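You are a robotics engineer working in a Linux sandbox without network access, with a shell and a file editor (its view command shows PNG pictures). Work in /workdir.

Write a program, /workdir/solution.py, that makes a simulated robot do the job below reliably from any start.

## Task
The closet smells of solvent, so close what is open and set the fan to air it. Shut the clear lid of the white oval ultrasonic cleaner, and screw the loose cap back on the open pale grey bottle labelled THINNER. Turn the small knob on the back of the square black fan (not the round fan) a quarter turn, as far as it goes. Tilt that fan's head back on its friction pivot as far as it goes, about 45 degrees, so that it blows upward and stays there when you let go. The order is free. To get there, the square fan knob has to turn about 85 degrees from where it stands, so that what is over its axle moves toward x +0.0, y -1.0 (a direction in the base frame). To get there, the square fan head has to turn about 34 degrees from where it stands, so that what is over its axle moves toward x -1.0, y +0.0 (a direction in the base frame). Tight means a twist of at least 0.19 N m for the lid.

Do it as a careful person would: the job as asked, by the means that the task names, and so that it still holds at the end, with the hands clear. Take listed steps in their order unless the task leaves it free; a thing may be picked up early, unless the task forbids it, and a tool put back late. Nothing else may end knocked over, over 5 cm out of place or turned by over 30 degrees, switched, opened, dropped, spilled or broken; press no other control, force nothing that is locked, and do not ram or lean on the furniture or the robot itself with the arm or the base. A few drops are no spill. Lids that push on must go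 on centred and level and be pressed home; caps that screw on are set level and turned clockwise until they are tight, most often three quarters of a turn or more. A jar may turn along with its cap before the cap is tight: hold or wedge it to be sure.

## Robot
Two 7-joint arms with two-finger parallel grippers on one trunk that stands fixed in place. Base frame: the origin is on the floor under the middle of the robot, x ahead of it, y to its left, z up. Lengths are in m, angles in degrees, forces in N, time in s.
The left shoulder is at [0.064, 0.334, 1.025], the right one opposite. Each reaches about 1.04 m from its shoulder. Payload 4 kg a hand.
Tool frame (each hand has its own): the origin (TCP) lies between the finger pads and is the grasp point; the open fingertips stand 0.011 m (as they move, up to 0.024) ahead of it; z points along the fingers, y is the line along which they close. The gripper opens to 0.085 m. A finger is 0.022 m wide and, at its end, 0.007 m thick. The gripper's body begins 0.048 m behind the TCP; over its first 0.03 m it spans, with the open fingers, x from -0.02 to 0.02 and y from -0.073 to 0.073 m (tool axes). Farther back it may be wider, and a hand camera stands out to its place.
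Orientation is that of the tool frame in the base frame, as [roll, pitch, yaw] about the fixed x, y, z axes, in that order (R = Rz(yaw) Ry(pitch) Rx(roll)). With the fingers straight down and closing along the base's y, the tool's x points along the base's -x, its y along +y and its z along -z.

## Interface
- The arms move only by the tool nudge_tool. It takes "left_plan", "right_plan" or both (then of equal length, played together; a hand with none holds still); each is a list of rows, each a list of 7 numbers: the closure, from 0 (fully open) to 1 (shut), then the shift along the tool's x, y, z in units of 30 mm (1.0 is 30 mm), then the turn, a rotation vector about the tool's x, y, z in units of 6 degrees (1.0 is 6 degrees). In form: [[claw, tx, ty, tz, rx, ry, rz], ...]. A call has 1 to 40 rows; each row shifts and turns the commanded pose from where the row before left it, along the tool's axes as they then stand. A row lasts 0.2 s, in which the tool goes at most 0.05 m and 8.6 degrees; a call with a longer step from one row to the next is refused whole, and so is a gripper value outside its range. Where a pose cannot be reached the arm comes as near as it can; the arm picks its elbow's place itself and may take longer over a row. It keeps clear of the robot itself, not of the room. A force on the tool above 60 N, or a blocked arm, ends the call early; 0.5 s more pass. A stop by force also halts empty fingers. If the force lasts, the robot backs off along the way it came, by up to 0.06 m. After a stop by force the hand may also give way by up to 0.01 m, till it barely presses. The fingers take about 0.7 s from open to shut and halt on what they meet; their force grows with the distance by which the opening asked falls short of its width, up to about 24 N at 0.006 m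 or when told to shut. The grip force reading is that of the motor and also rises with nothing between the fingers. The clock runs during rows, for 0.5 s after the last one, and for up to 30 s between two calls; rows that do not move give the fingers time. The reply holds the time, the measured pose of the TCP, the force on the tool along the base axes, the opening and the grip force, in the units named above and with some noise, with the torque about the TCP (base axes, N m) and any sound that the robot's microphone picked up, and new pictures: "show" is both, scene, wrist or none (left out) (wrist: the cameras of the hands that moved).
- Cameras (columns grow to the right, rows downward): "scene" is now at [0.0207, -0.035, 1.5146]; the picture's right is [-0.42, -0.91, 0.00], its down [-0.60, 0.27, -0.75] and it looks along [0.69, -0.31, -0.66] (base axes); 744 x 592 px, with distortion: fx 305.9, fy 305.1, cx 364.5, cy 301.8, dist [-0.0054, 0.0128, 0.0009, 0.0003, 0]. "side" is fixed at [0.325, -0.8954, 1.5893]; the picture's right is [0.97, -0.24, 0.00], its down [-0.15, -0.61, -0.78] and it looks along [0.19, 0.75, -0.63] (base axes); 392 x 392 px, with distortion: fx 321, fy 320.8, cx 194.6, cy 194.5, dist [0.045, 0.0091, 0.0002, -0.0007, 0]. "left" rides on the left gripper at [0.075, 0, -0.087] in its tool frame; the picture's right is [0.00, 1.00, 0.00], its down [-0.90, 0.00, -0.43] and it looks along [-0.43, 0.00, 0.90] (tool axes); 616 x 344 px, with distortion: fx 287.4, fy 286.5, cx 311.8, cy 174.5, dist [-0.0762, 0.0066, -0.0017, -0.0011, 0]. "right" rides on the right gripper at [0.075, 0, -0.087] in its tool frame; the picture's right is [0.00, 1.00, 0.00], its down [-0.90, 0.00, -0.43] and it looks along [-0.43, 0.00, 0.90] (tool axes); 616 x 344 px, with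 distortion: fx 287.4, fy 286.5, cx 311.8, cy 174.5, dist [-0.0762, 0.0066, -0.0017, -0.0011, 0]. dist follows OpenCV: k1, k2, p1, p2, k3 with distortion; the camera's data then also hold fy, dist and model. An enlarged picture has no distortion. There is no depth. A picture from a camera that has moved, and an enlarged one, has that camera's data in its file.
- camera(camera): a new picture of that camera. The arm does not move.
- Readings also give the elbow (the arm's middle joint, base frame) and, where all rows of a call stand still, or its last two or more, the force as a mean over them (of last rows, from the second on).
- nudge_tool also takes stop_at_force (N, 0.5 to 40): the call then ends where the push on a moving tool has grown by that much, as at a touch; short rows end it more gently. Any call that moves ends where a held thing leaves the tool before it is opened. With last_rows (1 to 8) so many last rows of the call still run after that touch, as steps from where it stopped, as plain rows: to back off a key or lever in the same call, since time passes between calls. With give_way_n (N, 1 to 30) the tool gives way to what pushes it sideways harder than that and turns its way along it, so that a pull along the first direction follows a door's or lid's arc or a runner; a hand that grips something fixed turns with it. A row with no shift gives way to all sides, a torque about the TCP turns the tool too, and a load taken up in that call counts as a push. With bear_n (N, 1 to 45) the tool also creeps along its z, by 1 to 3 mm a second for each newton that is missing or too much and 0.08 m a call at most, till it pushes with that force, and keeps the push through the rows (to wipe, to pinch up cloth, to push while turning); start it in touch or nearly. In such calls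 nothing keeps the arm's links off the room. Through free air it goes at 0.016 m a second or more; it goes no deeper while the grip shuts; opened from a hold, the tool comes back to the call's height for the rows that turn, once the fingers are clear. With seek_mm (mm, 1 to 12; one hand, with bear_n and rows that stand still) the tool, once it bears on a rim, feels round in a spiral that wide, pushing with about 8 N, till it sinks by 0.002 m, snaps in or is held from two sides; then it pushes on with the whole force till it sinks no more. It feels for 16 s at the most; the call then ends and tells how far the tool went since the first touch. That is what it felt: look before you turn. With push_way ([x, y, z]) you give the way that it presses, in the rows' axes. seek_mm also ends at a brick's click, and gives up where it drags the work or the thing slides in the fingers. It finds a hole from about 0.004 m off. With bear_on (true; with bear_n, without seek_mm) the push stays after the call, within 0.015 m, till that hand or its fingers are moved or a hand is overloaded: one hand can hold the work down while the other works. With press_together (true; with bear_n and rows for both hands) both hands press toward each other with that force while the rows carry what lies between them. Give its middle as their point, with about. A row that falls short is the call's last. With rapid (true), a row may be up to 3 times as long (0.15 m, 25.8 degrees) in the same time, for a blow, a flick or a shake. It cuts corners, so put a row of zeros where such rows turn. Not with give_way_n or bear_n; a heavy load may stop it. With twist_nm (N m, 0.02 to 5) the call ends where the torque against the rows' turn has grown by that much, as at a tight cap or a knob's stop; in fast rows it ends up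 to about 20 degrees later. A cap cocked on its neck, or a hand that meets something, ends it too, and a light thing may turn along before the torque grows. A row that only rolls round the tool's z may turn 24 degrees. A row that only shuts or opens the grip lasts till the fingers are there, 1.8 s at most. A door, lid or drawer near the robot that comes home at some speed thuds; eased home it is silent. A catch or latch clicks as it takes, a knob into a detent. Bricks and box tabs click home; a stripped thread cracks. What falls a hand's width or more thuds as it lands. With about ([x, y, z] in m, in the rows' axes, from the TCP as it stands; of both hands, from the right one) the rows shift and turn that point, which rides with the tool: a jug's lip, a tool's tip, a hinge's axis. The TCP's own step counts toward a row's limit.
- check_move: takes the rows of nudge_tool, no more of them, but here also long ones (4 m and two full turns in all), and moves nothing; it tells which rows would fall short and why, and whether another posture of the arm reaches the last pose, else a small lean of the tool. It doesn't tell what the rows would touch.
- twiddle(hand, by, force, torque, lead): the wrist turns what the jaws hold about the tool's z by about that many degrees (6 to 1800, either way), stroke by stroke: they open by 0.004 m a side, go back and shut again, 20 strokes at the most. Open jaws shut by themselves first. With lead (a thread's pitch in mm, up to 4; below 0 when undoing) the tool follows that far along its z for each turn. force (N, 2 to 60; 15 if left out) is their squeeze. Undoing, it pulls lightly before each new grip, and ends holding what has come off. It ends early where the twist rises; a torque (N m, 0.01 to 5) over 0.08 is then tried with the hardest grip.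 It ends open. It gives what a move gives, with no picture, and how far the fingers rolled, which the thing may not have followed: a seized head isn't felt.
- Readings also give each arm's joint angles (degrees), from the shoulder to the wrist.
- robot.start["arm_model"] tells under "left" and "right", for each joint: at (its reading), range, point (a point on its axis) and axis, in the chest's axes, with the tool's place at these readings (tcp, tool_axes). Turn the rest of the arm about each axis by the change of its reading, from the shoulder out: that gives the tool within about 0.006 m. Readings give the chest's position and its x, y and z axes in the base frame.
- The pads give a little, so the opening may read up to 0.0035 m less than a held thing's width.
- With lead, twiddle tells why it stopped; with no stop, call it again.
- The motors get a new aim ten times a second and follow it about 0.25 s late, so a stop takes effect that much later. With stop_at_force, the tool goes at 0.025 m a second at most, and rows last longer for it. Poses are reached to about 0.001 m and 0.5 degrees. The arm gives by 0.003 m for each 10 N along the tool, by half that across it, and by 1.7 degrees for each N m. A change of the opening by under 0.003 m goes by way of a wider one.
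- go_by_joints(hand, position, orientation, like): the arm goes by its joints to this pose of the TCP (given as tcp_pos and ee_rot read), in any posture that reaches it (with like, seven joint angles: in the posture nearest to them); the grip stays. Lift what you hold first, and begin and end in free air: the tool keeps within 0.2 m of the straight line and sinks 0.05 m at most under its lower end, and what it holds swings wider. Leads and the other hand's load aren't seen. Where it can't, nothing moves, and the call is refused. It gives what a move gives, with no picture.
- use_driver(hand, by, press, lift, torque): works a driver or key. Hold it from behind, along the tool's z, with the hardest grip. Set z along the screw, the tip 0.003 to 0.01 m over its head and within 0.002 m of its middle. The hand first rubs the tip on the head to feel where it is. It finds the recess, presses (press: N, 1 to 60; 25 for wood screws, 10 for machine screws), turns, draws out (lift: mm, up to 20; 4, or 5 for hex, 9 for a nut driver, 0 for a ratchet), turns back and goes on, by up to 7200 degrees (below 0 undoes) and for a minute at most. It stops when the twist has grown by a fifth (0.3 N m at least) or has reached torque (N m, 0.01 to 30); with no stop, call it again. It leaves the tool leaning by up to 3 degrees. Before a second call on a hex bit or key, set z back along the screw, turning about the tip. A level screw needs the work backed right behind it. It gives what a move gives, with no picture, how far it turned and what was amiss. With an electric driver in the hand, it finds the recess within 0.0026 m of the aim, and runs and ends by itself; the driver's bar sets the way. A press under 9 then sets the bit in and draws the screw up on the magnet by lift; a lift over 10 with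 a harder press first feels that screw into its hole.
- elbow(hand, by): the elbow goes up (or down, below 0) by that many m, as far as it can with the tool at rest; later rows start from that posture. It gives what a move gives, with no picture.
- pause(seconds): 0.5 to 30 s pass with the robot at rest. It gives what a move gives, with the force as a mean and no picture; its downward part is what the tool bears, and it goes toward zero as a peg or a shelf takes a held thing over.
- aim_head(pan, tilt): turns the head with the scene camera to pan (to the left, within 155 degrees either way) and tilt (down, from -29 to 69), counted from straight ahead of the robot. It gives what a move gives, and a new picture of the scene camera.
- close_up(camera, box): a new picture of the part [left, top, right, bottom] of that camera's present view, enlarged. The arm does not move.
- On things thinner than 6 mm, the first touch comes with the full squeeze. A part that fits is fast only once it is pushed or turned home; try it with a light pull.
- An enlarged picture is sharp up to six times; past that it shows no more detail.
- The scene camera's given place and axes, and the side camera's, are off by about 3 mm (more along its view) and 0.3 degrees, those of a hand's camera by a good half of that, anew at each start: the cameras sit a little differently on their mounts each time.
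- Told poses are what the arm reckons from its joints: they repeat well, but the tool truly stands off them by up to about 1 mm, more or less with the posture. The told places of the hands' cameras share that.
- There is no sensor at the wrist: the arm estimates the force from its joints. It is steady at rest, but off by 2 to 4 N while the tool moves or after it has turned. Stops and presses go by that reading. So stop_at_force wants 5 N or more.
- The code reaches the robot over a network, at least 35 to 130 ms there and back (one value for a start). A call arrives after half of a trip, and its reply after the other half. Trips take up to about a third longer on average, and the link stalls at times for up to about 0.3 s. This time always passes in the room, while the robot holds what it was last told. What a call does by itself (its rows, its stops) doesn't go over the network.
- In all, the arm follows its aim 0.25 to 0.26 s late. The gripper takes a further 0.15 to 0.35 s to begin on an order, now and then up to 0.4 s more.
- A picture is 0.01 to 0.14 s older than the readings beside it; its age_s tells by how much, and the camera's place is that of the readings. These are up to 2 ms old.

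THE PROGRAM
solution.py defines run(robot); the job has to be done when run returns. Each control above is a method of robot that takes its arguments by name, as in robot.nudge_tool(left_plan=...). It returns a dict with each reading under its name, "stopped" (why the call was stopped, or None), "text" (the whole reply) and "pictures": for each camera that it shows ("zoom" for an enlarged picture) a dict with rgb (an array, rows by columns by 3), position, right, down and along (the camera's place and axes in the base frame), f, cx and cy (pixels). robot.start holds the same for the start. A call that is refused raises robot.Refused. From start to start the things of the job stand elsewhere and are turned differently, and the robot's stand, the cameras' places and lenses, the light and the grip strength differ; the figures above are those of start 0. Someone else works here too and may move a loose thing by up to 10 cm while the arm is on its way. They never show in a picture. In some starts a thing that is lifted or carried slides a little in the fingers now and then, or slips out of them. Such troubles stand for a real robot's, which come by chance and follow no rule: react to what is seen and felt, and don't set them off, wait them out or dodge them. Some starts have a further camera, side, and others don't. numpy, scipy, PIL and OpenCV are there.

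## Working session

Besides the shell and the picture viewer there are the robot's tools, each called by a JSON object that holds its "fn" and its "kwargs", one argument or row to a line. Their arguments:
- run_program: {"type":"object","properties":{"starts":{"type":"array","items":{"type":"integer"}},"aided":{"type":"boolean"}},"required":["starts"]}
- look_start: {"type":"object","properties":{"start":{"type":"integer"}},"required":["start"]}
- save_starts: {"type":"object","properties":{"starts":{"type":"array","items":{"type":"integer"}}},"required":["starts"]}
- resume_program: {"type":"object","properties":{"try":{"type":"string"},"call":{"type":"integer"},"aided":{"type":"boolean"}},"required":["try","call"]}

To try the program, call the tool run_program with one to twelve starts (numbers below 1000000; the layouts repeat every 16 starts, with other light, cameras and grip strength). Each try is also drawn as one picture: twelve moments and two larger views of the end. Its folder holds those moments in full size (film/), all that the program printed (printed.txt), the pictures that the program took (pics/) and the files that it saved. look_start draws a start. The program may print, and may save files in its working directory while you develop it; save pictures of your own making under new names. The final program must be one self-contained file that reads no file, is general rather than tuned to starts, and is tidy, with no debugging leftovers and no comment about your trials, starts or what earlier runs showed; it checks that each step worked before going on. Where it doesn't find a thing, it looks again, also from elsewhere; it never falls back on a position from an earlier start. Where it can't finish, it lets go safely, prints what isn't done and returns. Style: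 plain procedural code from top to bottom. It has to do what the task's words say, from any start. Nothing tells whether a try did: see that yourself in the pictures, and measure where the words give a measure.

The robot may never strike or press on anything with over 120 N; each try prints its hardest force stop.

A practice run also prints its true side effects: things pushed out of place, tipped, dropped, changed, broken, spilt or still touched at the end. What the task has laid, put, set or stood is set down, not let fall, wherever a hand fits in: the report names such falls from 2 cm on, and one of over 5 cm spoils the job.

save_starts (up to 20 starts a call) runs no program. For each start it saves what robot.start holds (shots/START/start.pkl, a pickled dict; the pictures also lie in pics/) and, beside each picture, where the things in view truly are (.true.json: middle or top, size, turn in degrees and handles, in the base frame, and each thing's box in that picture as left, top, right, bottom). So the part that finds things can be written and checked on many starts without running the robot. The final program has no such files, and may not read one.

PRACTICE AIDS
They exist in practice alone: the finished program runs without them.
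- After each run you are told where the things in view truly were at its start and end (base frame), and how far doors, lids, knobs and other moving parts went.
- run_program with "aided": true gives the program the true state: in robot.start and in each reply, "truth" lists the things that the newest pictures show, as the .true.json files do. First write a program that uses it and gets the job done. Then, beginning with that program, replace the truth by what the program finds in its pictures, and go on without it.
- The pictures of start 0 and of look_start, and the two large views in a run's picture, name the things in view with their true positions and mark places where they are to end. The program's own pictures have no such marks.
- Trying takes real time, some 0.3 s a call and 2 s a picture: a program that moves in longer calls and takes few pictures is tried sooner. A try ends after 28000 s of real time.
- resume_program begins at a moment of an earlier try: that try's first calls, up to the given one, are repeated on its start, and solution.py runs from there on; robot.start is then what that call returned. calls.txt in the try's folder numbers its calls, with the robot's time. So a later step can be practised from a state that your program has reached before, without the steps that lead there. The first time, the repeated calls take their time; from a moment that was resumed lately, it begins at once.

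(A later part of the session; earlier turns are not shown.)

```bash
cd /workdir/runs; ls 012_start8; sed -n '1,/== turn_knob/p' 012_start8/log.txt | cut -c1-250; for s in 26 33 14; do grep cleaner_model 012_start$s/log.txt | head -4; done; for s in 8 26; do sed -n '/== tilt_fan/,/PRINT/p' 012_start$s/log.txt | sed -n '1,/PRINT/p' | grep -v close_up| cut -c1-290; done
```

```text
calls.txt
film
film.png
log.txt
pics
printed.txt
solution.py
      TRUE ultrasonic cleaner lid [0.818, -0.287, 0.99] 94.0
      TRUE thinner bottle [0.465, 0.042, 0.894] 6.0 0
      TRUE square fan knob [0.437, -0.529, 0.936] 0.0
      TRUE square fan head [0.472, -0.57, 0.895] 8.0
      TRUE lid [0.4, 0.06, 0.811] -90.0 0
      TRUE square fan [0.47, -0.57, 0.853] 90.0 0
== let_go
1 go_by l 0 t 2.9 p [0.3999, 0.3202, 1.1496] r [-180.0, 0.2, -135.0] F [-1.8, 0.9, -1.7] Mz 0.04 -0.09 w 0.0853 0.1 q [6, 3, 5, 84, 0, 92, 134]
2 go_by r 0 t 13.0 p [0.4203, -0.5501, 1.18] r [179.9, 0.0, -0.1] F [-2.0, 4.3, -5.1] Mz 0.51 0.13 w 0.0853 0.1 q [-32, 15, -1, 63, 0, 100, 31]
== shut_cleaner
3 aim_head 
4 close_up scene
   -> search cleaner_model 0.87 [ 0.809  -0.2854  0.9222  0.6271 94.3204]
5 close_up scene
   -> search cleaner_model 0.87 [ 0.8083 -0.2852  0.9228  0.6586 94.129 ]
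6 go_by r 0 t 23.5 p [0.6378, -0.2569, 1.123] r [135.0, -0.1, 90.4] F [-1.4, 2.4, -1.5] Mz 0.38 0.09 w 0.0853 0.1 q [9, 9, -1, 99, 16, 28, 67]
7 nudge r 1 t 24.2 p [0.6378, -0.2572, 1.1231] r [135.0, -0.2, 90.4] F [-0.9, 2.4, -1.5] Mz 0.43 0.08 w 0.0853 0.1 q [9, 9, -1, 99, 16, 28, 67]
8 close_up right
   -> search cleaner_model 0.79 [ 0.8162 -0.2862  0.9211  0.0359 94.8115]
9 nudge r 1 t 26.7 p [0.6378, -0.2573, 1.1231] r [135.0, -0.1, 90.9] F [-0.1, 2.2, -1.0] Mz 0.3 0.09 w 0.0564 0.1 q [8, 9, -2, 99, 15, 28, 69]
10 nudge r 4 t 28.2 p [0.7778, -0.2878, 1.0747] r [135.2, 0.0, 90.5] F [-3.4, 3.0, -2.7] Mz 0.23 0.1 w 0.0564 0.0 q [1, 29, -4, 79, 11, 27, 77]
11 nudge r 5 t 29.8 p [0.8134, -0.2857, 1.0399] r [134.8, 0.1, 90.5] F [-3.0, 1.2, -1.4] Mz 0.42 0.14 w 0.0564 0.1 q [2, 35, -3, 75, 12, 24, 76]
12 nudge r 7 t 31.8 p [0.7548, -0.2865, 1.0268] r [135.1, 0.0, 90.6] F [-1.7, 3.1, -1.7] Mz 0.08 0.12 w 0.0564 0.0 q [3, 28, -2, 89, 13, 17, 74]
      TRUE ultrasonic cleaner lid [0.794, -0.287, 0.986] 72.9
13 nudge r 1 t 33.1 p [0.7547, -0.2866, 1.0265] r [135.1, 0.0, 90.6] F [-1.4, 1.8, -1.3] Mz 0.21 0.13 w 0.0323 0.1 q [3, 28, -2, 89, 13, 17, 74]
      TRUE ultrasonic cleaner lid [0.787, -0.287, 0.983] 66.7
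14 nudge r 18 t 37.3 p [0.6958, -0.2866, 0.9502] r [134.7, -0.1, 90.6] F [-4.1, 1.3, 1.9] Mz 0.38 0.15 w 0.0343 4.0 q [11, 28, 8, 107, 16, -1, 68]
      TRUE ultrasonic cleaner lid [0.749, -0.287, 0.933] 11.5
15 nudge r 11 t 38.5 p [0.6906, -0.2868, 0.9467] r [135.2, 0.0, 90.6] F [-2.5, 2.1, -1.0] Mz 0.38 0.14 w 0.0323 0.8 q [11, 28, 8, 108, 16, -1, 68] stopped in row 4 (right hand): the held thing left the tool; the commanded pose is now the measured one
      TRUE ultrasonic cleaner lid [0.748, -0.287, 0.929] 8.6
PRINT Trouble in shutting the cleaner's lid: the right hand did not arrive (stopped in row 4 (right hand): the held thing left the tool; the commanded pose is now the measured one).
== let_go
16 nudge r 1 t 39.8 p [0.6906, -0.2869, 0.9469] r [135.2, 0.0, 90.6] F [-0.7, 2.2, -3.3] Mz 0.06 0.12 w 0.0544 0.2 q [11, 28, 8, 108, 16, -1, 68]
      TRUE ultrasonic cleaner lid [0.748, -0.287, 0.922] 2.4
17 nudge r 4 t 41.2 p [0.6488, -0.2875, 0.9897] r [135.1, 0.0, 90.6] F [-2.1, 2.0, -1.9] Mz 0.26 0.17 w 0.0544 0.0 q [12, 19, 8, 113, 16, 2, 68] heard: thud
      TRUE ultrasonic cleaner lid [0.748, -0.287, 0.919] -0.0
18 nudge r 3 t 42.3 p [0.6474, -0.2873, 1.0798] r [135.2, 0.0, 90.6] F [-1.7, 3.3, -1.6] Mz 0.12 0.15 w 0.0544 0.2 q [4, 12, -2, 103, 13, 20, 73]
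19 go_by r 0 t 47.2 p [0.42, -0.5505, 1.1795] r [179.9, -0.1, -0.1] F [-1.0, 4.3, -4.7] Mz 0.47 0.05 w 0.0544 0.1 q [-29, 15, 2, 63, 0, 100, 32]
== shut_cleaner
20 close_up scene
   -> search cleaner_model 0.73 [ 0.8087 -0.284   0.9229  1.8031  3.9276]
21 close_up scene
   -> search cleaner_model 0.71 [ 0.8083 -0.2828  0.9233  2.6882  3.5823]
== let_go
== turn_knob
   -> search cleaner_model 0.81 [ 0.9248 -0.2329  0.9224  0.0585 94.0478]
   -> search cleaner_model 0.82 [ 0.9233 -0.2326  0.9234  0.0276 93.7985]
   -> search cleaner_model 0.37 [ 2.3032 -0.7689  0.9211 19.0893 -1.6371]
   -> search cleaner_model 0.81 [ 0.9248 -0.2328  0.9224  0.0638 94.0226]
   -> search cleaner_model 0.83 [ 0.862  -0.2375  0.9192 -0.2341 93.8288]
   -> search cleaner_model 0.85 [ 0.8617 -0.2375  0.919  -0.2462 93.9591]
   -> search cleaner_model 0.38 [ 2.6702 -0.899   0.9213 17.5977  6.5126]
   -> search cleaner_model 0.85 [ 0.8614 -0.2373  0.9195 -0.2375 93.9034]
   -> search cleaner_model 0.88 [ 0.8678 -0.2867  0.9207 -0.0829 94.1711]
   -> search cleaner_model 0.89 [ 0.8675 -0.2867  0.9206 -0.0952 94.0933]
   -> search cleaner_model 0.85 [ 0.8675 -0.2883  0.922  -0.3534 94.4064]
   -> search cleaner_model 0.72 [ 0.8671 -0.2861  0.9214  0.395   3.6953]
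== tilt_fan
   -> search fan_model 0.95 [ 0.4624 -0.5649  0.8978  3.011   1.2184]
   -> search fan_model 0.98 [ 0.4617 -0.5643  0.8985  3.0688  1.2568]
41 go_by r 0 t 112.7 p [0.3767, -0.5693, 1.0635] r [-179.9, -21.8, 3.1] F [-3.0, 2.1, -3.0] Mz 0.65 0.08 w 0.0401 0.1 q [-46, 2, 4, 105, -20, 61, 62]
   -> search fan_model 0.96 [ 0.4698 -0.5708  0.8975  2.5842  3.2698]
43 nudge r 1 t 116.8 p [0.377, -0.5692, 1.0634] r [-179.9, -21.8, 3.1] F [-1.7, 1.9, -3.9] Mz 0.58 0.08 w 0.0748 0.1 q [-46, 2, 4, 105, -20, 61, 62]
      TRUE square fan head [0.47, -0.57, 0.895] 3.4
44 go_by r 0 t 122.9 p [0.4622, -0.6053, 1.0544] r [-176.5, 18.1, -86.4] F [-0.9, 2.3, -4.3] Mz 0.37 0.04 w 0.0748 0.1 q [-42, 32, 3, 63, -16, 95, -41]
      TRUE square fan knob [0.437, -0.53, 0.938] 90.0
45 nudge r 9 t 125.4 p [0.4659, -0.5739, 0.9592] r [-176.5, 18.1, -86.3] F [-0.5, 1.3, -3.7] Mz 0.19 0.03 w 0.0748 0.1 q [-40, 33, 0, 79, -16, 77, -40]
46 nudge r 1 t 127.2 p [0.4667, -0.5737, 0.9596] r [-176.8, 17.9, -86.4] F [-0.6, 0.6, -4.3] Mz 0.19 0.03 w 0.0439 23.9 q [-40, 33, 1, 79, -15, 78, -41]
      TRUE square fan knob [0.436, -0.53, 0.938] 90.0
      TRUE square fan head [0.47, -0.57, 0.895] 3.7
      TRUE square fan [0.468, -0.57, 0.854] 93.0 0
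47 nudge r 8 t 129.4 p [0.4444, -0.5751, 0.9545] r [-154.6, 16.3, -79.8] F [-0.3, -0.4, -2.4] Mz 0.29 0.07 w 0.0439 23.8 q [-56, 25, -5, 99, -32, 60, -14]
      TRUE square fan knob [0.424, -0.53, 0.924] 90.0
      TRUE square fan head [0.471, -0.57, 0.896] 24.9
      TRUE square fan [0.469, -0.57, 0.853] 93.0 0
48 nudge r 6 t 131.1 p [0.434, -0.5757, 0.9481] r [-142.5, 14.2, -76.3] F [-1.1, 1.1, -2.0] Mz 0.22 0.01 w 0.0439 24.0 q [-66, 25, -9, 108, -45, 55, 6]
      TRUE square fan knob [0.419, -0.531, 0.915] 90.0
      TRUE square fan head [0.472, -0.57, 0.896] 36.7
      TRUE square fan [0.47, -0.57, 0.853] 93.0 0
49 nudge r 5 t 132.7 p [0.4269, -0.576, 0.942] r [-134.2, 12.5, -74.6] F [0.2, 1.0, 1.1] Mz 0.2 0.08 w 0.0439 23.1 q [-74, 28, -12, 114, -54, 53, 22]
      TRUE square fan knob [0.418, -0.531, 0.907] 90.0
      TRUE square fan head [0.472, -0.57, 0.896] 45.0
      TRUE square fan [0.471, -0.57, 0.853] 93.0 0
50 nudge r 4 t 134.2 p [0.4238, -0.5758, 0.941] r [-131.4, 12.2, -74.2] F [-0.4, -0.3, 12.5] Mz 0.43 0.07 w 0.0439 23.8 q [-78, 29, -15, 115, -56, 53, 27]
      TRUE square fan knob [0.415, -0.531, 0.907] 90.0
      TRUE square fan head [0.47, -0.57, 0.897] 45.0
      TRUE square fan [0.469, -0.57, 0.854] 93.0 1
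51 nudge r 1 t 136.0 p [0.4239, -0.5758, 0.941] r [-131.5, 12.2, -74.2] F [-2.0, 0.3, -6.4] Mz 0.07 0.06 w 0.0755 0.0 q [-77, 29, -15, 115, -56, 53, 26]
      TRUE square fan knob [0.417, -0.531, 0.907] 90.0
      TRUE square fan head [0.472, -0.57, 0.896] 45.0
      TRUE square fan [0.47, -0.57, 0.853] 93.0 0
52 nudge r 5 t 138.4 p [0.405, -0.6075, 1.0318] r [-153.4, 16.7, -79.4] F [-3.1, 1.1, -6.8] Mz 0.26 0.05 w 0.0755 0.1 q [-53, 21, 8, 91, -34, 77, -10]
PRINT Trouble in tilting the fan's head: the right hand did not arrive (fell short).
== tilt_fan
   -> search fan_model 0.96 [ 0.576  -0.5181  0.8982  0.0565  6.5959]
   -> search fan_model 0.97 [ 0.5753 -0.5177  0.8988  0.0886  6.5804]
41 go_by r 0 t 119.8 p [0.4903, -0.518, 1.0635] r [179.8, -21.9, 0.2] F [0.8, -3.4, 0.0] Mz 0.55 0.27 w 0.0397 0.0 q [-33, 9, -3, 97, -12, 54, 36]
   -> search fan_model 0.96 [ 0.5694 -0.5163  0.8952 -0.0986  7.7333]
43 nudge r 1 t 123.9 p [0.4902, -0.5181, 1.0636] r [179.8, -21.9, 0.2] F [1.6, -4.4, -0.5] Mz 0.58 0.33 w 0.0756 0.1 q [-33, 9, -3, 97, -12, 54, 36]
44 go_by r 0 t 129.2 p [0.5483, -0.5504, 1.0506] r [-172.0, 17.8, -87.8] F [1.4, -2.3, -0.2] Mz 0.41 0.19 w 0.0756 0.2 q [-35, 34, 0, 61, -19, 88, -52]
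45 nudge r 9 t 131.7 p [0.5607, -0.5188, 0.9568] r [-172.0, 17.8, -87.8] F [1.8, -3.5, 0.8] Mz 0.52 0.08 w 0.0756 0.1 q [-31, 36, 0, 75, -20, 72, -50]
46 nudge r 1 t 133.4 p [0.5616, -0.5189, 0.957] r [-171.7, 17.8, -87.2] F [3.4, -2.1, 3.4] Mz 0.53 0.09 w 0.044 32.8 q [-31, 36, 0, 75, -20, 72, -50]
      TRUE square fan knob [0.534, -0.477, 0.935] 90.0
      TRUE square fan head [0.57, -0.518, 0.895] 8.8
      TRUE square fan [0.568, -0.518, 0.853] 90.0 0
47 nudge r 7 t 135.5 p [0.5437, -0.5193, 0.9525] r [-154.7, 16.2, -82.7] F [1.0, -2.2, 5.8] Mz 0.65 0.19 w 0.044 33.1 q [-42, 28, -6, 95, -32, 52, -29]
      TRUE square fan knob [0.524, -0.477, 0.924] 90.0
      TRUE square fan head [0.57, -0.519, 0.896] 25.2
      TRUE square fan [0.568, -0.519, 0.853] 89.0 0
48 nudge r 6 t 137.3 p [0.5332, -0.5196, 0.9463] r [-142.3, 14.4, -79.1] F [1.9, -1.8, 5.4] Mz 0.58 0.25 w 0.044 32.3 q [-56, 27, -16, 107, -47, 41, -7]
      TRUE square fan knob [0.52, -0.477, 0.914] 90.0
      TRUE square fan head [0.57, -0.519, 0.896] 37.1
      TRUE square fan [0.569, -0.519, 0.853] 90.0 0
49 nudge r 5 t 138.9 p [0.5266, -0.5198, 0.9409] r [-134.4, 12.7, -77.3] F [-0.7, -3.0, 9.7] Mz 0.76 0.27 w 0.044 32.2 q [-65, 29, -24, 114, -60, 37, 12]
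      TRUE square fan knob [0.518, -0.477, 0.907] 90.0
      TRUE square fan head [0.57, -0.519, 0.896] 45.0
50 nudge r 4 t 140.4 p [0.5221, -0.5195, 0.94] r [-131.5, 12.1, -76.8] F [-0.9, -3.7, 18.9] Mz 0.68 0.25 w 0.044 32.3 q [-69, 30, -27, 116, -65, 36, 20]
      TRUE square fan knob [0.515, -0.477, 0.907] 90.0
      TRUE square fan head [0.567, -0.519, 0.898] 45.0
      TRUE square fan [0.567, -0.519, 0.855] 90.0 2
51 nudge r 1 t 142.7 p [0.5215, -0.5197, 0.9403] r [-131.6, 12.2, -76.8] F [-1.6, -1.2, 2.7] Mz 0.46 0.14 w 0.0756 0.0 q [-69, 30, -27, 116, -65, 36, 20]
      TRUE square fan knob [0.517, -0.477, 0.907] 90.0
      TRUE square fan head [0.569, -0.519, 0.896] 45.0
      TRUE square fan [0.568, -0.519, 0.853] 90.0 0
52 nudge r 4 t 144.4 p [0.5035, -0.55, 1.0322] r [-153.3, 16.6, -82.5] F [-0.5, -2.3, 0.5] Mz 0.46 0.13 w 0.0756 0.1 q [-42, 21, 4, 90, -35, 68, -26]
PRINT Trouble in tilting the fan's head: the right hand did not arrive (fell short).
```

```bash
cd /workdir/dev; cat build.sh; wc -l src/*; cat src/a_head.py
```

```text
#!/bin/sh
# build.sh final | hook [extra file]
cd /workdir/dev/src
if [ "$1" = final ]; then cat [a-y]_*.py > /workdir/solution.py; else cat [a-z]_*.py $2 > /workdir/solution.py; fi
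python3 -m py_compile /workdir/solution.py && rm -rf /workdir/__pycache__
  270 src/a_head.py
  175 src/b_move.py
  124 src/c_fan.py
  209 src/d_cap.py
   54 src/z_hook.py
  832 total
"""Shuts the ultrasonic cleaner, sets the square fan to air the closet and caps the thinner bottle.

Things are found by matching the outlines of simple 3D models to the edges in the pictures: first
with the head camera, then from close by with a hand's camera. Lengths are in m, angles in degrees.
A pose is a pair (position, axes), where the columns of axes are the tool's x, y and z.
"""
import cv2
import numpy as np
from scipy.ndimage import map_coordinates
from scipy.optimize import least_squares
from scipy.spatial.transform import Rotation

X, Y, Z = np.eye(3)
BENCH = 0.8                 # height of the bench top
OPEN = 0.085                # full opening of a gripper
WRIST = 0.31                # from the TCP back to the middle of the wrist

HINGE_HEIGHT = 0.121        # the cleaner's hinge, over the bench
LID_TAB = np.array([-0.137, 0, -0.006])       # tip of the shut lid's tab, from the hinge
PIVOT_HEIGHT = 0.095        # the fan's pivot, over the bench
KNOB_FACE = np.array([-0.034, 0.041, 0.0453])   # from the pivot of the upright head
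BOTTLE_HEIGHT = 0.188
CAP_RADIUS, CAP_HALF = 0.0157, 0.011

state = {}                  # newest readings, asked openings, camera data, where things were seen


# ---------------------------------------------------------------- geometry

def spin(axis, angle):
    return Rotation.from_rotvec(np.asarray(axis, float) * np.radians(angle)).as_matrix()


def heading(azimuth):
    return spin(Z, azimuth) @ X


def azimuth_of(vector):
    return np.degrees(np.arctan2(vector[1], vector[0]))


def pointing(azimuth, pitch):
    """Tool axes with the fingers toward the azimuth, pitched down, and the camera on top.

    Past a pitch of 90 the hand leans toward the azimuth, and the camera comes to hang under it.
    """
    return spin(Z, azimuth) @ spin(Y, pitch) @ np.column_stack([Z, -Y, X])


def backed(pose, back, up=0.0):
    """The pose drawn back along the fingers and raised."""
    return pose[0] - back * pose[1][:, 2] + up * Z, pose[1]


# ---------------------------------------------------------------- models
# A model maps its parameters, which begin with a place, and a picture to a shape:
# convex solids, whose joint silhouette counts, and lines that are drawn on them.

def ring(radius, z, facing=0.0, span=180.0):
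    a = np.radians(facing + np.linspace(-span, span, 41))
    return np.column_stack([radius * np.cos(a), radius * np.sin(a), np.full(41, z)])


def lathe(*profile):
    return np.concatenate([ring(radius, z) for radius, z in profile])


def rounded(half_x, half_y, radius, z):
    corner = ring(radius, z, 45, 45)[::5] + [half_x - radius, half_y - radius, 0]
    return np.concatenate([corner * [i, j, 1] for i in (-1, 1) for j in (-1, 1)])


def oval(half_x, half_y, power):
    circle = ring(1, 0)
    return circle / np.linalg.norm(circle, power, axis=1, keepdims=True) * [half_x, half_y, 0]


def placed(parts, axes, origin):
    return [part @ axes.T + origin for part in parts]


def cleaner_model(p, pic):
    """Parameters: hinge, yaw, opening angle."""
    tab = np.array([[0.011, -0.014, 0], [0, -0.014, 0], [0, 0.014, 0], [0.011, 0.014, 0]])
    lid = [oval(0.0616, 0.0888, 2.42) - [0.0666, 0, 0.0075], tab + LID_TAB]
    tank = oval(0.0495, 0.074, 2.69) - [0.0661, 0, 0.0093]
    return [], placed([tank] + placed(lid, spin(Y, p[4]), 0), spin(Z, p[3]), p[:3])


def fan_model(p, pic):
    """Parameters: pivot, yaw, tilt of the head."""
    layers = [(0.0036, -0.0208), (0, -0.013), (0, 0.011), (0.0036, 0.0195)]
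    head = np.concatenate([rounded(0.068 - cut, 0.069 - cut, 0.036 - cut, x) for cut, x in layers])
    knob = lathe((0.0095, 0), (0.0095, 0.014))[:, ::-1] + KNOB_FACE
    foot = np.concatenate([rounded(0.042, 0.073, 0.03, z - PIVOT_HEIGHT) for z in (0, 0.007)])
    profile = [(-0.035, -0.084), (0.035, -0.084), (-0.0095, 0.0105), (0.0095, 0.0105)]
    cheek = np.array([[x, y, z] for x, z in profile for y in (0.0713, 0.0763)])
    parts = placed([head[:, ::-1], knob], spin(-Y, p[4]), 0) + [foot, cheek, cheek * [1, -1, 1]]
    return placed(parts, spin(Z, p[3]), p[:3]), []


def neck_model(p, pic):
    """Parameters: middle of the bottle's mouth."""
    facing = azimuth_of(pic["position"] - p[:3])
    solids = [lathe((0.0125, -0.022), (0.0125, 0)), lathe((0.0156, -0.0238), (0.0156, -0.0218))]
    return placed(solids, np.eye(3), p[:3]), [ring(0.0118, 0, facing, 80) + p[:3]]


def bottle_model(p, pic):
    """Parameters: middle of the bottle's mouth."""
    facing = azimuth_of(pic["position"] - p[:3])
    foot = p[:3] - BOTTLE_HEIGHT * Z
    body = lathe((0.0254, 0), (0.0284, 0.004), (0.0284, 0.118), (0.0264, 0.128), (0.0131, 0.16))
    solids, lines = neck_model(p, pic)
    label = [ring(0.0284, z, facing, 70) + foot for z in (0.0258, 0.1177)]
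    return solids + [body + foot], lines + label


def cap_axes(p):
    return spin([p[3], p[4], 0], 1)


def cap_model(p, pic):
    """Parameters: middle of the cap, and the x and y of the rotation vector that tips it."""
    eye = cap_axes(p).T @ (pic["position"] - p[:3])
    solid = lathe((CAP_RADIUS, -CAP_HALF), (CAP_RADIUS, 0.0085), (0.0147, 0.0108), (0.012, 0.0118))
    lines = []
    if eye[2] > 0.02:
        lines = [ring(0.0147, 0.0108, azimuth_of(eye), 70)]
    if eye[2] < -0.02:
        lines = [ring(0.014, -CAP_HALF)]
    return placed([solid], cap_axes(p), p[:3]), placed(lines, cap_axes(p), p[:3])


# ---------------------------------------------------------------- matching
# Places and directions in a picture are complex numbers: column + 1j * row.

def project(pic, points):
    ray = points - pic["position"]
    across = ray @ pic["right"] + 1j * (ray @ pic["down"])
    return pic["cx"] + 1j * pic["cy"] + pic["f"] * across / np.maximum(ray @ pic["along"], 0.01)


def onto_plane(pic, pixels, point, normal):
    """Where the rays through these pixels meet a plane."""
    slope = (np.asarray(pixels)[..., None] - pic["cx"] - 1j * pic["cy"]) / pic["f"]
    ray = pic["along"] + slope.real * pic["right"] + slope.imag * pic["down"]
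    return pic["position"] + ray * ((point - pic["position"]) @ normal / (ray @ normal))[..., None]


def edge_field(pic, blur):
    """Sharp edges, of length near 1 whatever their contrast, and at twice their normal's angle."""
    if blur not in pic["edges"]:
        image = cv2.GaussianBlur(pic["rgb"].astype(np.float32), (0, 0), 0.9)
        field = ((cv2.Sobel(image, -1, 1, 0) + 1j * cv2.Sobel(image, -1, 0, 1)) ** 2).sum(2)
        strength = np.sqrt(np.abs(field))
        crest = np.maximum(strength - cv2.GaussianBlur(strength, (0, 0), 3), 0)
        scale = cv2.dilate(crest, np.ones((5, 5))) + np.percentile(strength, 30) + 12
        field *= np.hypot(1, blur) * crest / scale / (strength ** 2 + 1e-6)
        field = (cv2.GaussianBlur(field.real, (0, 0), blur)
                 + 1j * cv2.GaussianBlur(field.imag, (0, 0), blur))
        pic["edges"][blur] = field / np.maximum(1, np.abs(field))
    return pic["edges"][blur]


def edge_support(pic, pixels, normals, blur):
    field = map_coordinates(edge_field(pic, blur), [pixels.imag, pixels.real], order=1)
    return (field * np.conj(normals) ** 2).real


def hull_of(pixels):
    """Indices of the closed convex hull."""
    order = cv2.convexHull(np.float32([pixels.real, pixels.imag]).T.copy(), returnPoints=False)
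    return np.append(order, order[0])


def outside(pixels, hull):
    return (((pixels[:, None] - hull[:-1]) * np.conj(np.diff(hull))).imag < 0).any(1)


def trace(pic, shape):
    """Even marks along the visible outline, each as two corners and a share of the way between."""
    solids, lines = shape
    corners = project(pic, np.concatenate(solids + lines))
    paths = np.split(np.arange(len(corners)), np.cumsum([len(s) for s in solids + lines])[:-1])
    paths[:len(solids)] = [path[hull_of(corners[path])] for path in paths[:len(solids)]]
    marks = []
    for k, path in enumerate(paths):
        run_length = np.append(0, np.cumsum(np.abs(np.diff(corners[path]))))
        stops = np.arange(0, run_length[-1], max(2, run_length[-1] / 600))[:-1]
        share, index = np.modf(np.interp(stops, run_length, np.arange(len(path))))
        a, b = path[index.astype(int)], path[index.astype(int) + 1]
        covers = [corners[paths[j]] for j in range(len(solids)) if j != k < len(solids)]
        keep = np.ones(len(a), bool)
        for hull in covers + pic["hidden"]:
            keep &= outside(corners[a] + share * (corners[b] - corners[a]), hull)
        marks.append((a[keep], b[keep], share[keep]))
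    return [np.concatenate(column) for column in zip(*marks)]


def outline(pic, shape, marks=None):
    """Pixels and normals along the shape's outline."""
    a, b, share = marks or trace(pic, shape)
    corners = project(pic, np.concatenate(shape[0] + shape[1]))
    along = corners[b] - corners[a]
    return corners[a] + share * along, 1j * along / (np.abs(along) + 1e-12)


def quality(pic, model, p):
    """The share of the model's outline that lies on edges, in the direction where it is least."""
    pixels, normals = outline(pic, model(p, pic))
    weights = (normals * np.exp(1j * np.linspace(0, np.pi, 9))[:, None]).real ** 2
    return np.min(weights @ (edge_support(pic, pixels, normals, 1.2) > 0.2) / (weights.sum(1) + 1))


def refine(pics, model, guess, spread, reaches=(10, 7, 5, 3, 2, 2)):
    """Pulls the outline onto the edges near it; spread tells how freely each parameter gives."""
    steps = np.diag(spread)[np.nonzero(spread)]
    shift = np.zeros(len(steps))
    for reach in reaches:
        p = guess + shift @ steps
        scan = np.arange(-2 * reach, 2 * reach + 0.1, 0.5)[:, None]
        slopes, gaps, weights = [], [], []
        for pic in pics:
            marks = trace(pic, model(p, pic))
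            pixels, normals = outline(pic, model(p, pic), marks)
            pull = np.maximum(edge_support(pic, pixels + scan * normals, normals, 0.8), 0)
            pull *= np.exp(-0.5 * (scan / reach) ** 2)
            pull *= np.abs(scan - scan[pull.argmax(0), 0]) < 2
            gaps.append((pull * scan).sum(0) / (pull.sum(0) + 1e-9))
            weights.append(pull.max(0) ** 2)
            moved = np.array([outline(pic, model(p + 0.01 * s, pic), marks)[0] for s in steps])
            slopes.append(100 * ((moved - pixels) * np.conj(normals)).real.T)
        slopes, gaps, weights = map(np.concatenate, (slopes, gaps, weights))
        change = np.zeros(len(shift))
        for _ in range(6):
            weighted = slopes.T * weights / (1 + ((slopes @ change - gaps) / (0.3 * reach)) ** 2)
            change = np.linalg.solve(weighted @ slopes + np.eye(len(shift)), weighted @ gaps - shift)
        shift += change
    return guess + shift @ steps


def search(pic, model, variants, spread):
    """The best match anywhere in the picture, as (quality, parameters).

    Each variant gives the parameters from the height on; x and y are searched for.
    """
    rows, columns = pic["rgb"].shape[:2]
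    field = np.pad(edge_field(pic, 2.5), 1)
    tile = np.arange(-24, 24, 3)
    tile = (tile + 1j * tile[:, None]).ravel()
    hits = []
    for centre in [u + 1j * v for u in range(24, columns, 48) for v in range(24, rows, 48)]:
        for height, *rest in variants:
            place = onto_plane(pic, centre, height * Z, Z)
            if not 0.05 < (place - pic["position"]) @ pic["along"] < 1.5:
                continue
            pixels, normals = outline(pic, model(np.r_[place, rest], pic))
            some = slice(None, None, len(pixels) // 120 + 1)
            tried = pixels[some] + tile[:, None] + 1.5 + 1.5j
            found = field[tried.imag.astype(int).clip(0, rows + 1),
                          tried.real.astype(int).clip(0, columns + 1)]
            score = (found @ np.conj(normals[some]) ** 2).real / (found.shape[1] + 1)
            hits.append((score.max(), centre + tile[score.argmax()], height, rest))
    best = 0.0, None
    for _, pixel, height, rest in sorted(hits, key=lambda hit: -hit[0])[:8]:
        p = refine([pic], model, np.r_[onto_plane(pic, pixel, height * Z, Z), rest], spread,
                   (6, 5, 4, 3, 2, 2))
        best = max(best, (quality(pic, model, p), p), key=lambda match: match[0])
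    return best
```

```bash
cd /workdir/dev; cat src/b_move.py src/c_fan.py
```

```text
# ---------------------------------------------------------------- moving

PARKED = {"left": (np.array([0.40, 0.32, 1.15]), pointing(225, 90)),
          "right": (np.array([0.42, -0.55, 1.18]), pointing(0, 90))}


def act(robot, control, **arguments):
    state.update(getattr(robot, control)(**arguments))


def tool_pose(hand):
    axes = Rotation.from_euler("xyz", state[hand + "_ee_rot"], degrees=True).as_matrix()
    return np.array(state[hand + "_tcp_pos"]), axes


def is_at(hand, pose):
    position, axes = tool_pose(hand)
    return np.linalg.norm(position - pose[0]) < 0.006 and np.abs(axes - pose[1]).max() < 0.06


def set_grip(robot, hand, width):
    """Asks for an opening and returns the one that the fingers come to."""
    state[hand + " claw"] = float(1 - width / OPEN)
    act(robot, "nudge_tool", **{hand + "_plan": [[state[hand + " claw"], 0, 0, 0, 0, 0, 0]]})
    return state[hand + "_gripper_width"]


def try_move(robot, hand, poses, step=0.04, rest=0, **options):
    """Moves in straight lines through the poses, and tells whether nothing stopped the hand."""
    position, axes = tool_pose(hand)
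    rows = []
    for goal, goal_axes in poses:
        turn = Rotation.from_matrix(axes.T @ goal_axes).as_rotvec(degrees=True)
        count = int(max(np.linalg.norm(goal - position) / step, np.linalg.norm(turn) / 8)) + 1
        for i in range(count):
            shift = (goal - position) @ axes @ spin(turn, i / count)
            rows.append([*(shift / count / 0.03), *(turn / count / 6)])
        position, axes = goal, goal_axes
    rows = [[state[hand + " claw"], *map(float, row)] for row in rows + [[0] * 6] * rest]
    for first in range(0, len(rows), 40):
        act(robot, "nudge_tool", **{hand + "_plan": rows[first:first + 40]}, **options)
        if state["stopped"]:
            return False
    return True


def move(robot, hand, poses, **options):
    if not (try_move(robot, hand, poses, **options) and is_at(hand, poses[-1])):
        raise RuntimeError(f"the {hand} hand did not arrive ({state['stopped'] or 'fell short'})")


def arm_pose(hand, angles):
    """The tool's pose at these joint angles."""
    arm = state["arm_model"][hand]
    axes, shift = np.eye(3), np.array(state["chest position"])
    for angle, at, point, axis in zip(angles, arm["at"], np.array(arm["point"]), arm["axis"]):
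        turn = spin(axis, angle - at)
        shift, axes = shift + axes @ (point - turn @ point), axes @ turn
    return shift + axes @ arm["tcp"], axes @ np.transpose(arm["tool_axes"])


def posture(hand, pose):
    """Joint angles for a pose, with the elbow up and the wrist far from its limits."""
    def misfit(angles):
        position, axes = arm_pose(hand, angles)
        return np.r_[100 * (position - pose[0]), 20 * (axes - pose[1]).ravel(),
                     angles * [0.001, 0, 0.01, 0, 0.001, 0, 0.001]]

    limits = np.transpose(state["arm_model"][hand]["range"])
    fits = [least_squares(misfit, [0, 20, 0, 80, 0, bend, roll], bounds=limits, max_nfev=60)
            for bend, roll in ((80, 0), (80, 120), (80, -120), (-60, 0))]
    return min(fits, key=lambda fit: fit.cost).x


def travel(robot, hand, pose):
    """Goes through free air to a pose, and arrives in an easy posture."""
    orientation = Rotation.from_matrix(pose[1]).as_euler("xyz", degrees=True)
    try:
        act(robot, "go_by_joints", hand=hand, position=pose[0].tolist(),
            orientation=orientation.tolist(), like=posture(hand, pose).tolist())
    except robot.Refused:
        move(robot, hand, [pose])
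    if state["stopped"]:
        raise RuntimeError(f"the {hand} arm was stopped ({state['stopped']})")


def park(robot, hand):
    if not is_at(hand, PARKED[hand]):
        travel(robot, hand, PARKED[hand])


# ---------------------------------------------------------------- looking

# For each thing: its model, the variants to search for, their spread, and its rough radius.
THINGS = {
    "cleaner": (cleaner_model,
                [(BENCH + HINGE_HEIGHT, yaw, angle) for yaw in range(-30, 31, 10)
                 for angle in (0, 70, 82, 94)],
                [0.01, 0.01, 0.001, 5, 5], 0.17),
    "fan": (fan_model,
            [(BENCH + PIVOT_HEIGHT, yaw, tilt) for yaw in range(-36, 37, 12) for tilt in (5, 25, 45)],
            [0.01, 0.01, 0.002, 5, 5], 0.13),
    "bottle": (bottle_model, [(BENCH + BOTTLE_HEIGHT,)], [0.01, 0.01, 0.001], 0.16),
    "cap": (cap_model, [(BENCH + CAP_HALF, 0, 0)], [0.01, 0.01, 0.0005, 1, 1], 0.05),
}
BENCH_SPOTS = [np.array([x, y, BENCH + 0.08]) for x in (0.5, 0.8) for y in (-0.55, -0.25, 0.05, 0.35)]


def note_camera(camera):
    """Keeps a camera's lens and its place: in the room for the head's, else on the tool."""
    pic = state["pictures"][camera]
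    origin, axes = (np.zeros(3), np.eye(3)) if camera == "scene" else tool_pose(camera)
    mount = {key: np.array(pic[key]) @ axes for key in ("right", "down", "along")}
    state[camera + " camera"] = {**pic, **mount, "position": (pic["position"] - origin) @ axes}


def camera_now(camera):
    mount = state[camera + " camera"]
    origin, axes = (np.zeros(3), np.eye(3)) if camera == "scene" else tool_pose(camera)
    view = {key: axes @ mount[key] for key in ("right", "down", "along")}
    return {**mount, **view, "position": origin + axes @ mount["position"]}


def look(robot, camera, point, radius):
    """An enlarged picture of what lies within the radius around a point."""
    view = camera_now(camera)
    ray = point - view["position"]
    distance = np.linalg.norm(ray)
    if camera == "scene" and ray @ view["along"] < 0.97 * distance:
        tilt = min(np.degrees(np.arcsin(-ray[2] / distance)), 68)
        act(robot, "aim_head", pan=float(azimuth_of(ray)), tilt=float(tilt))
        note_camera(camera)
        view = camera_now(camera)
    size = np.array(view["rgb"].shape[1::-1])
    half = size * np.clip(radius * view["f"] / distance / size[1], 1 / 12, 1 / 2)
    pixel = project(view, point)
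    middle = np.clip([pixel.real, pixel.imag], half, size - half)
    act(robot, "close_up", camera=camera, box=[int(v) for v in (*(middle - half), *(middle + half))])
    pic = {key: np.array(value) for key, value in state["pictures"]["zoom"].items()}
    return {**pic, "edges": {}, "hidden": []}


def sight(robot, camera, thing, point, radius=None, least=0.55):
    """The thing's parameters, if one picture around the point shows it, else None."""
    model, variants, spread, own_radius = THINGS[thing]
    score, p = search(look(robot, camera, point, radius or own_radius), model, variants, spread)
    return p if score >= least else None


def inspect(robot, camera, thing, point, radius=None):
    p = sight(robot, camera, thing, point, radius)
    if p is None:
        raise RuntimeError(f"the {camera} camera does not show the {thing} where it was")
    return p


def locate(robot, thing, begin_at):
    """Looks over the bench for a thing: with the head, and failing that with each hand."""
    spots = sorted(BENCH_SPOTS, key=lambda spot: np.linalg.norm(spot[:2] - begin_at[:2]))
    views = [("scene", spot) for spot in spots[:6]]
    views += [("left" if spot[1] > 0 else "right", spot) for spot in spots[:3]]
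    for camera, spot in views:
        if camera != "scene":
            axes = pointing(180, 95) if camera == "left" else pointing(0, 45)
            travel(robot, camera, (np.array([0.42, spot[1], 1.15]), axes))
        p = sight(robot, camera, thing, spot, 0.24, least=0.4)
        if p is not None:
            p = sight(robot, camera, thing, p[:3], least=0.6)
        if camera != "scene":
            park(robot, camera)
        if p is not None:
            return p
    raise RuntimeError(f"the {thing} was not found")


# ---------------------------------------------------------------- the cleaner

def shut_cleaner(robot):
    """Takes the lid's tab between half-open fingers: one draws it down, the other bears it."""
    cleaner = locate(robot, "cleaner", np.array([0.8, -0.25]))
    if cleaner[4] < 4:
        return
    axes = pointing(cleaner[3], 45) @ spin(Z, -90)
    travel(robot, "right", (cleaner[:3] + spin(Z, cleaner[3]) @ [-0.17, 0.03, 0.2], axes))
    set_grip(robot, "right", OPEN)
    cleaner = inspect(robot, "right", "cleaner", cleaner[:3])
    hinge, yaw, opening = cleaner[:3], cleaner[3], cleaner[4]
    vantage = tool_pose("right")

    def at_tab(angle, over_middle):
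        """The pose with the tab 0.007 behind the TCP and this far toward the upper finger."""
        tab = hinge + spin(Z, yaw) @ spin(Y, angle) @ LID_TAB
        return tab + axes @ [0, -over_middle, 0.007], axes

    set_grip(robot, "right", 0.056)
    move(robot, "right", [backed(at_tab(opening, 0.019), 0.05)])
    move(robot, "right", [at_tab(opening, 0.019)], step=0.012)
    move(robot, "right", [at_tab(a, 0.026) for a in np.linspace(opening, 72, 4)], step=0.01)
    set_grip(robot, "right", 0.032)
    move(robot, "right", [at_tab(a, np.interp(a, [45, 66], [-0.015, 0.014]))
                          for a in np.linspace(63, 12, 18)])
    slid_out = tool_pose("right")[0] - 0.032 * heading(yaw) - 0.004 * Z, axes
    move(robot, "right", [slid_out], step=0.003)
    move(robot, "right", [backed(slid_out, 0.02), vantage])
    park(robot, "right")
    opening = inspect(robot, "scene", "cleaner", hinge)[4]
    if opening >= 4:
        raise RuntimeError(f"the lid is still open by {opening:.0f} degrees")


# ---------------------------------------------------------------- the fan

def over_fan(fan):
    return fan[:3] + spin(Z, fan[3]) @ [-0.085, 0, 0.165], pointing(fan[3], 68)


def visit_fan(robot, fan):
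    """Brings the right hand over the fan, and measures the fan from there."""
    travel(robot, "right", over_fan(fan))
    return inspect(robot, "right", "fan", fan[:3], 0.09)


def head_axes(yaw, tilt):
    return spin(Z, yaw) @ spin(-Y, tilt)


def knob_angle(robot, fan):
    """How far the knob's white stripe has turned from pointing down, seen by the head."""
    axes = head_axes(*fan[3:])
    face = fan[:3] + axes @ KNOB_FACE
    pic = look(robot, "scene", face, 0.04)
    grey = cv2.GaussianBlur(pic["rgb"].mean(2), (0, 0), 1)
    rows, columns = np.indices(grey.shape)
    flat = (onto_plane(pic, columns + 1j * rows, face, axes[:, 0]) - face) @ axes @ [0, 1j, -1]
    near = np.abs(flat) < 0.011
    _, labels = cv2.connectedComponents(np.uint8(grey > 0.7 * grey[near].max()
                                                 + 0.3 * np.median(grey[near])))
    stripe = flat[labels == labels[near][grey[near].argmax()]]
    return (np.angle(np.sum((stripe - stripe.mean()) ** 2), deg=True) / 2 + 45) % 180 - 45


def turn_knob(robot):
    """Pinches the knob from above and swings the hand around the knob's axle."""
    fan = locate(robot, "fan", np.array([0.5, -0.55]))
    if knob_angle(robot, fan) > 86:
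        return
    fan = visit_fan(robot, fan)
    head = head_axes(*fan[3:])
    axle, face = head[:, 0], fan[:3] + head @ KNOB_FACE

    def at_knob(swing, back=0.0, off=0.0):
        axes = head @ spin(X, swing) @ pointing(0, 84)
        return backed((face - (0.001 + off) * axle, axes), 0.013 + back)

    set_grip(robot, "right", 0.04)
    move(robot, "right", [at_knob(-20, 0.07, 0.01), at_knob(-58, 0.04, 0.01), at_knob(-58, 0, 0.01)])
    move(robot, "right", [at_knob(-58)], step=0.004)
    if not 0.017 < set_grip(robot, "right", 0.015) < 0.023:
        raise RuntimeError("the fingers did not close on the knob")
    try_move(robot, "right", [at_knob(swing) for swing in range(-53, 43, 5)])
    set_grip(robot, "right", 0.04)
    move(robot, "right", [at_knob(42, 0, 0.012), at_knob(42, 0.05, 0.012), over_fan(fan)])
    park(robot, "right")
    angle = knob_angle(robot, locate(robot, "fan", fan))
    if angle <= 86:
        raise RuntimeError(f"the knob stands at {angle:.0f} degrees")


def tilt_fan(robot):
    """Takes the top of the head and swings it around its pivot, bearing down a little."""
    fan = visit_fan(robot, locate(robot, "fan", np.array([0.5, -0.55])))
    if fan[4] > 43:
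        return
    pivot, yaw, tilt = fan[:3], fan[3], fan[4]

    def at_head(angle):
        head = head_axes(yaw, angle)
        return pivot + head @ [0, -0.003, 0.062], head @ pointing(-90, 108)

    set_grip(robot, "right", 0.075)
    travel(robot, "right", backed(at_head(tilt), 0.1))
    move(robot, "right", [at_head(tilt)], step=0.015, rest=2)
    unloaded = state["right_contact_force"][2]
    if not 0.035 < set_grip(robot, "right", 0) < 0.052:
        raise RuntimeError("the fingers did not close on the fan's head")
    for stage in (24, 36, 44, 48):
        if stage > tilt:
            angles = np.linspace(tilt, stage, int((stage - tilt) / 4) + 2)[1:]
            try_move(robot, "right", [at_head(angle) for angle in angles], rest=2)
            excess = state["right_contact_force"][2] - unloaded - 6
            pivot, tilt = pivot + np.clip(0.0002 * excess, -0.001, 0.003) * Z, stage
    set_grip(robot, "right", 0.075)
    move(robot, "right", [backed(tool_pose("right"), 0.04), backed(at_head(25), 0.1)])
    tilt = visit_fan(robot, fan)[4]
    if tilt <= 43:
        raise RuntimeError(f"the head stands at {tilt:.0f} degrees")
    park(robot, "right")
```

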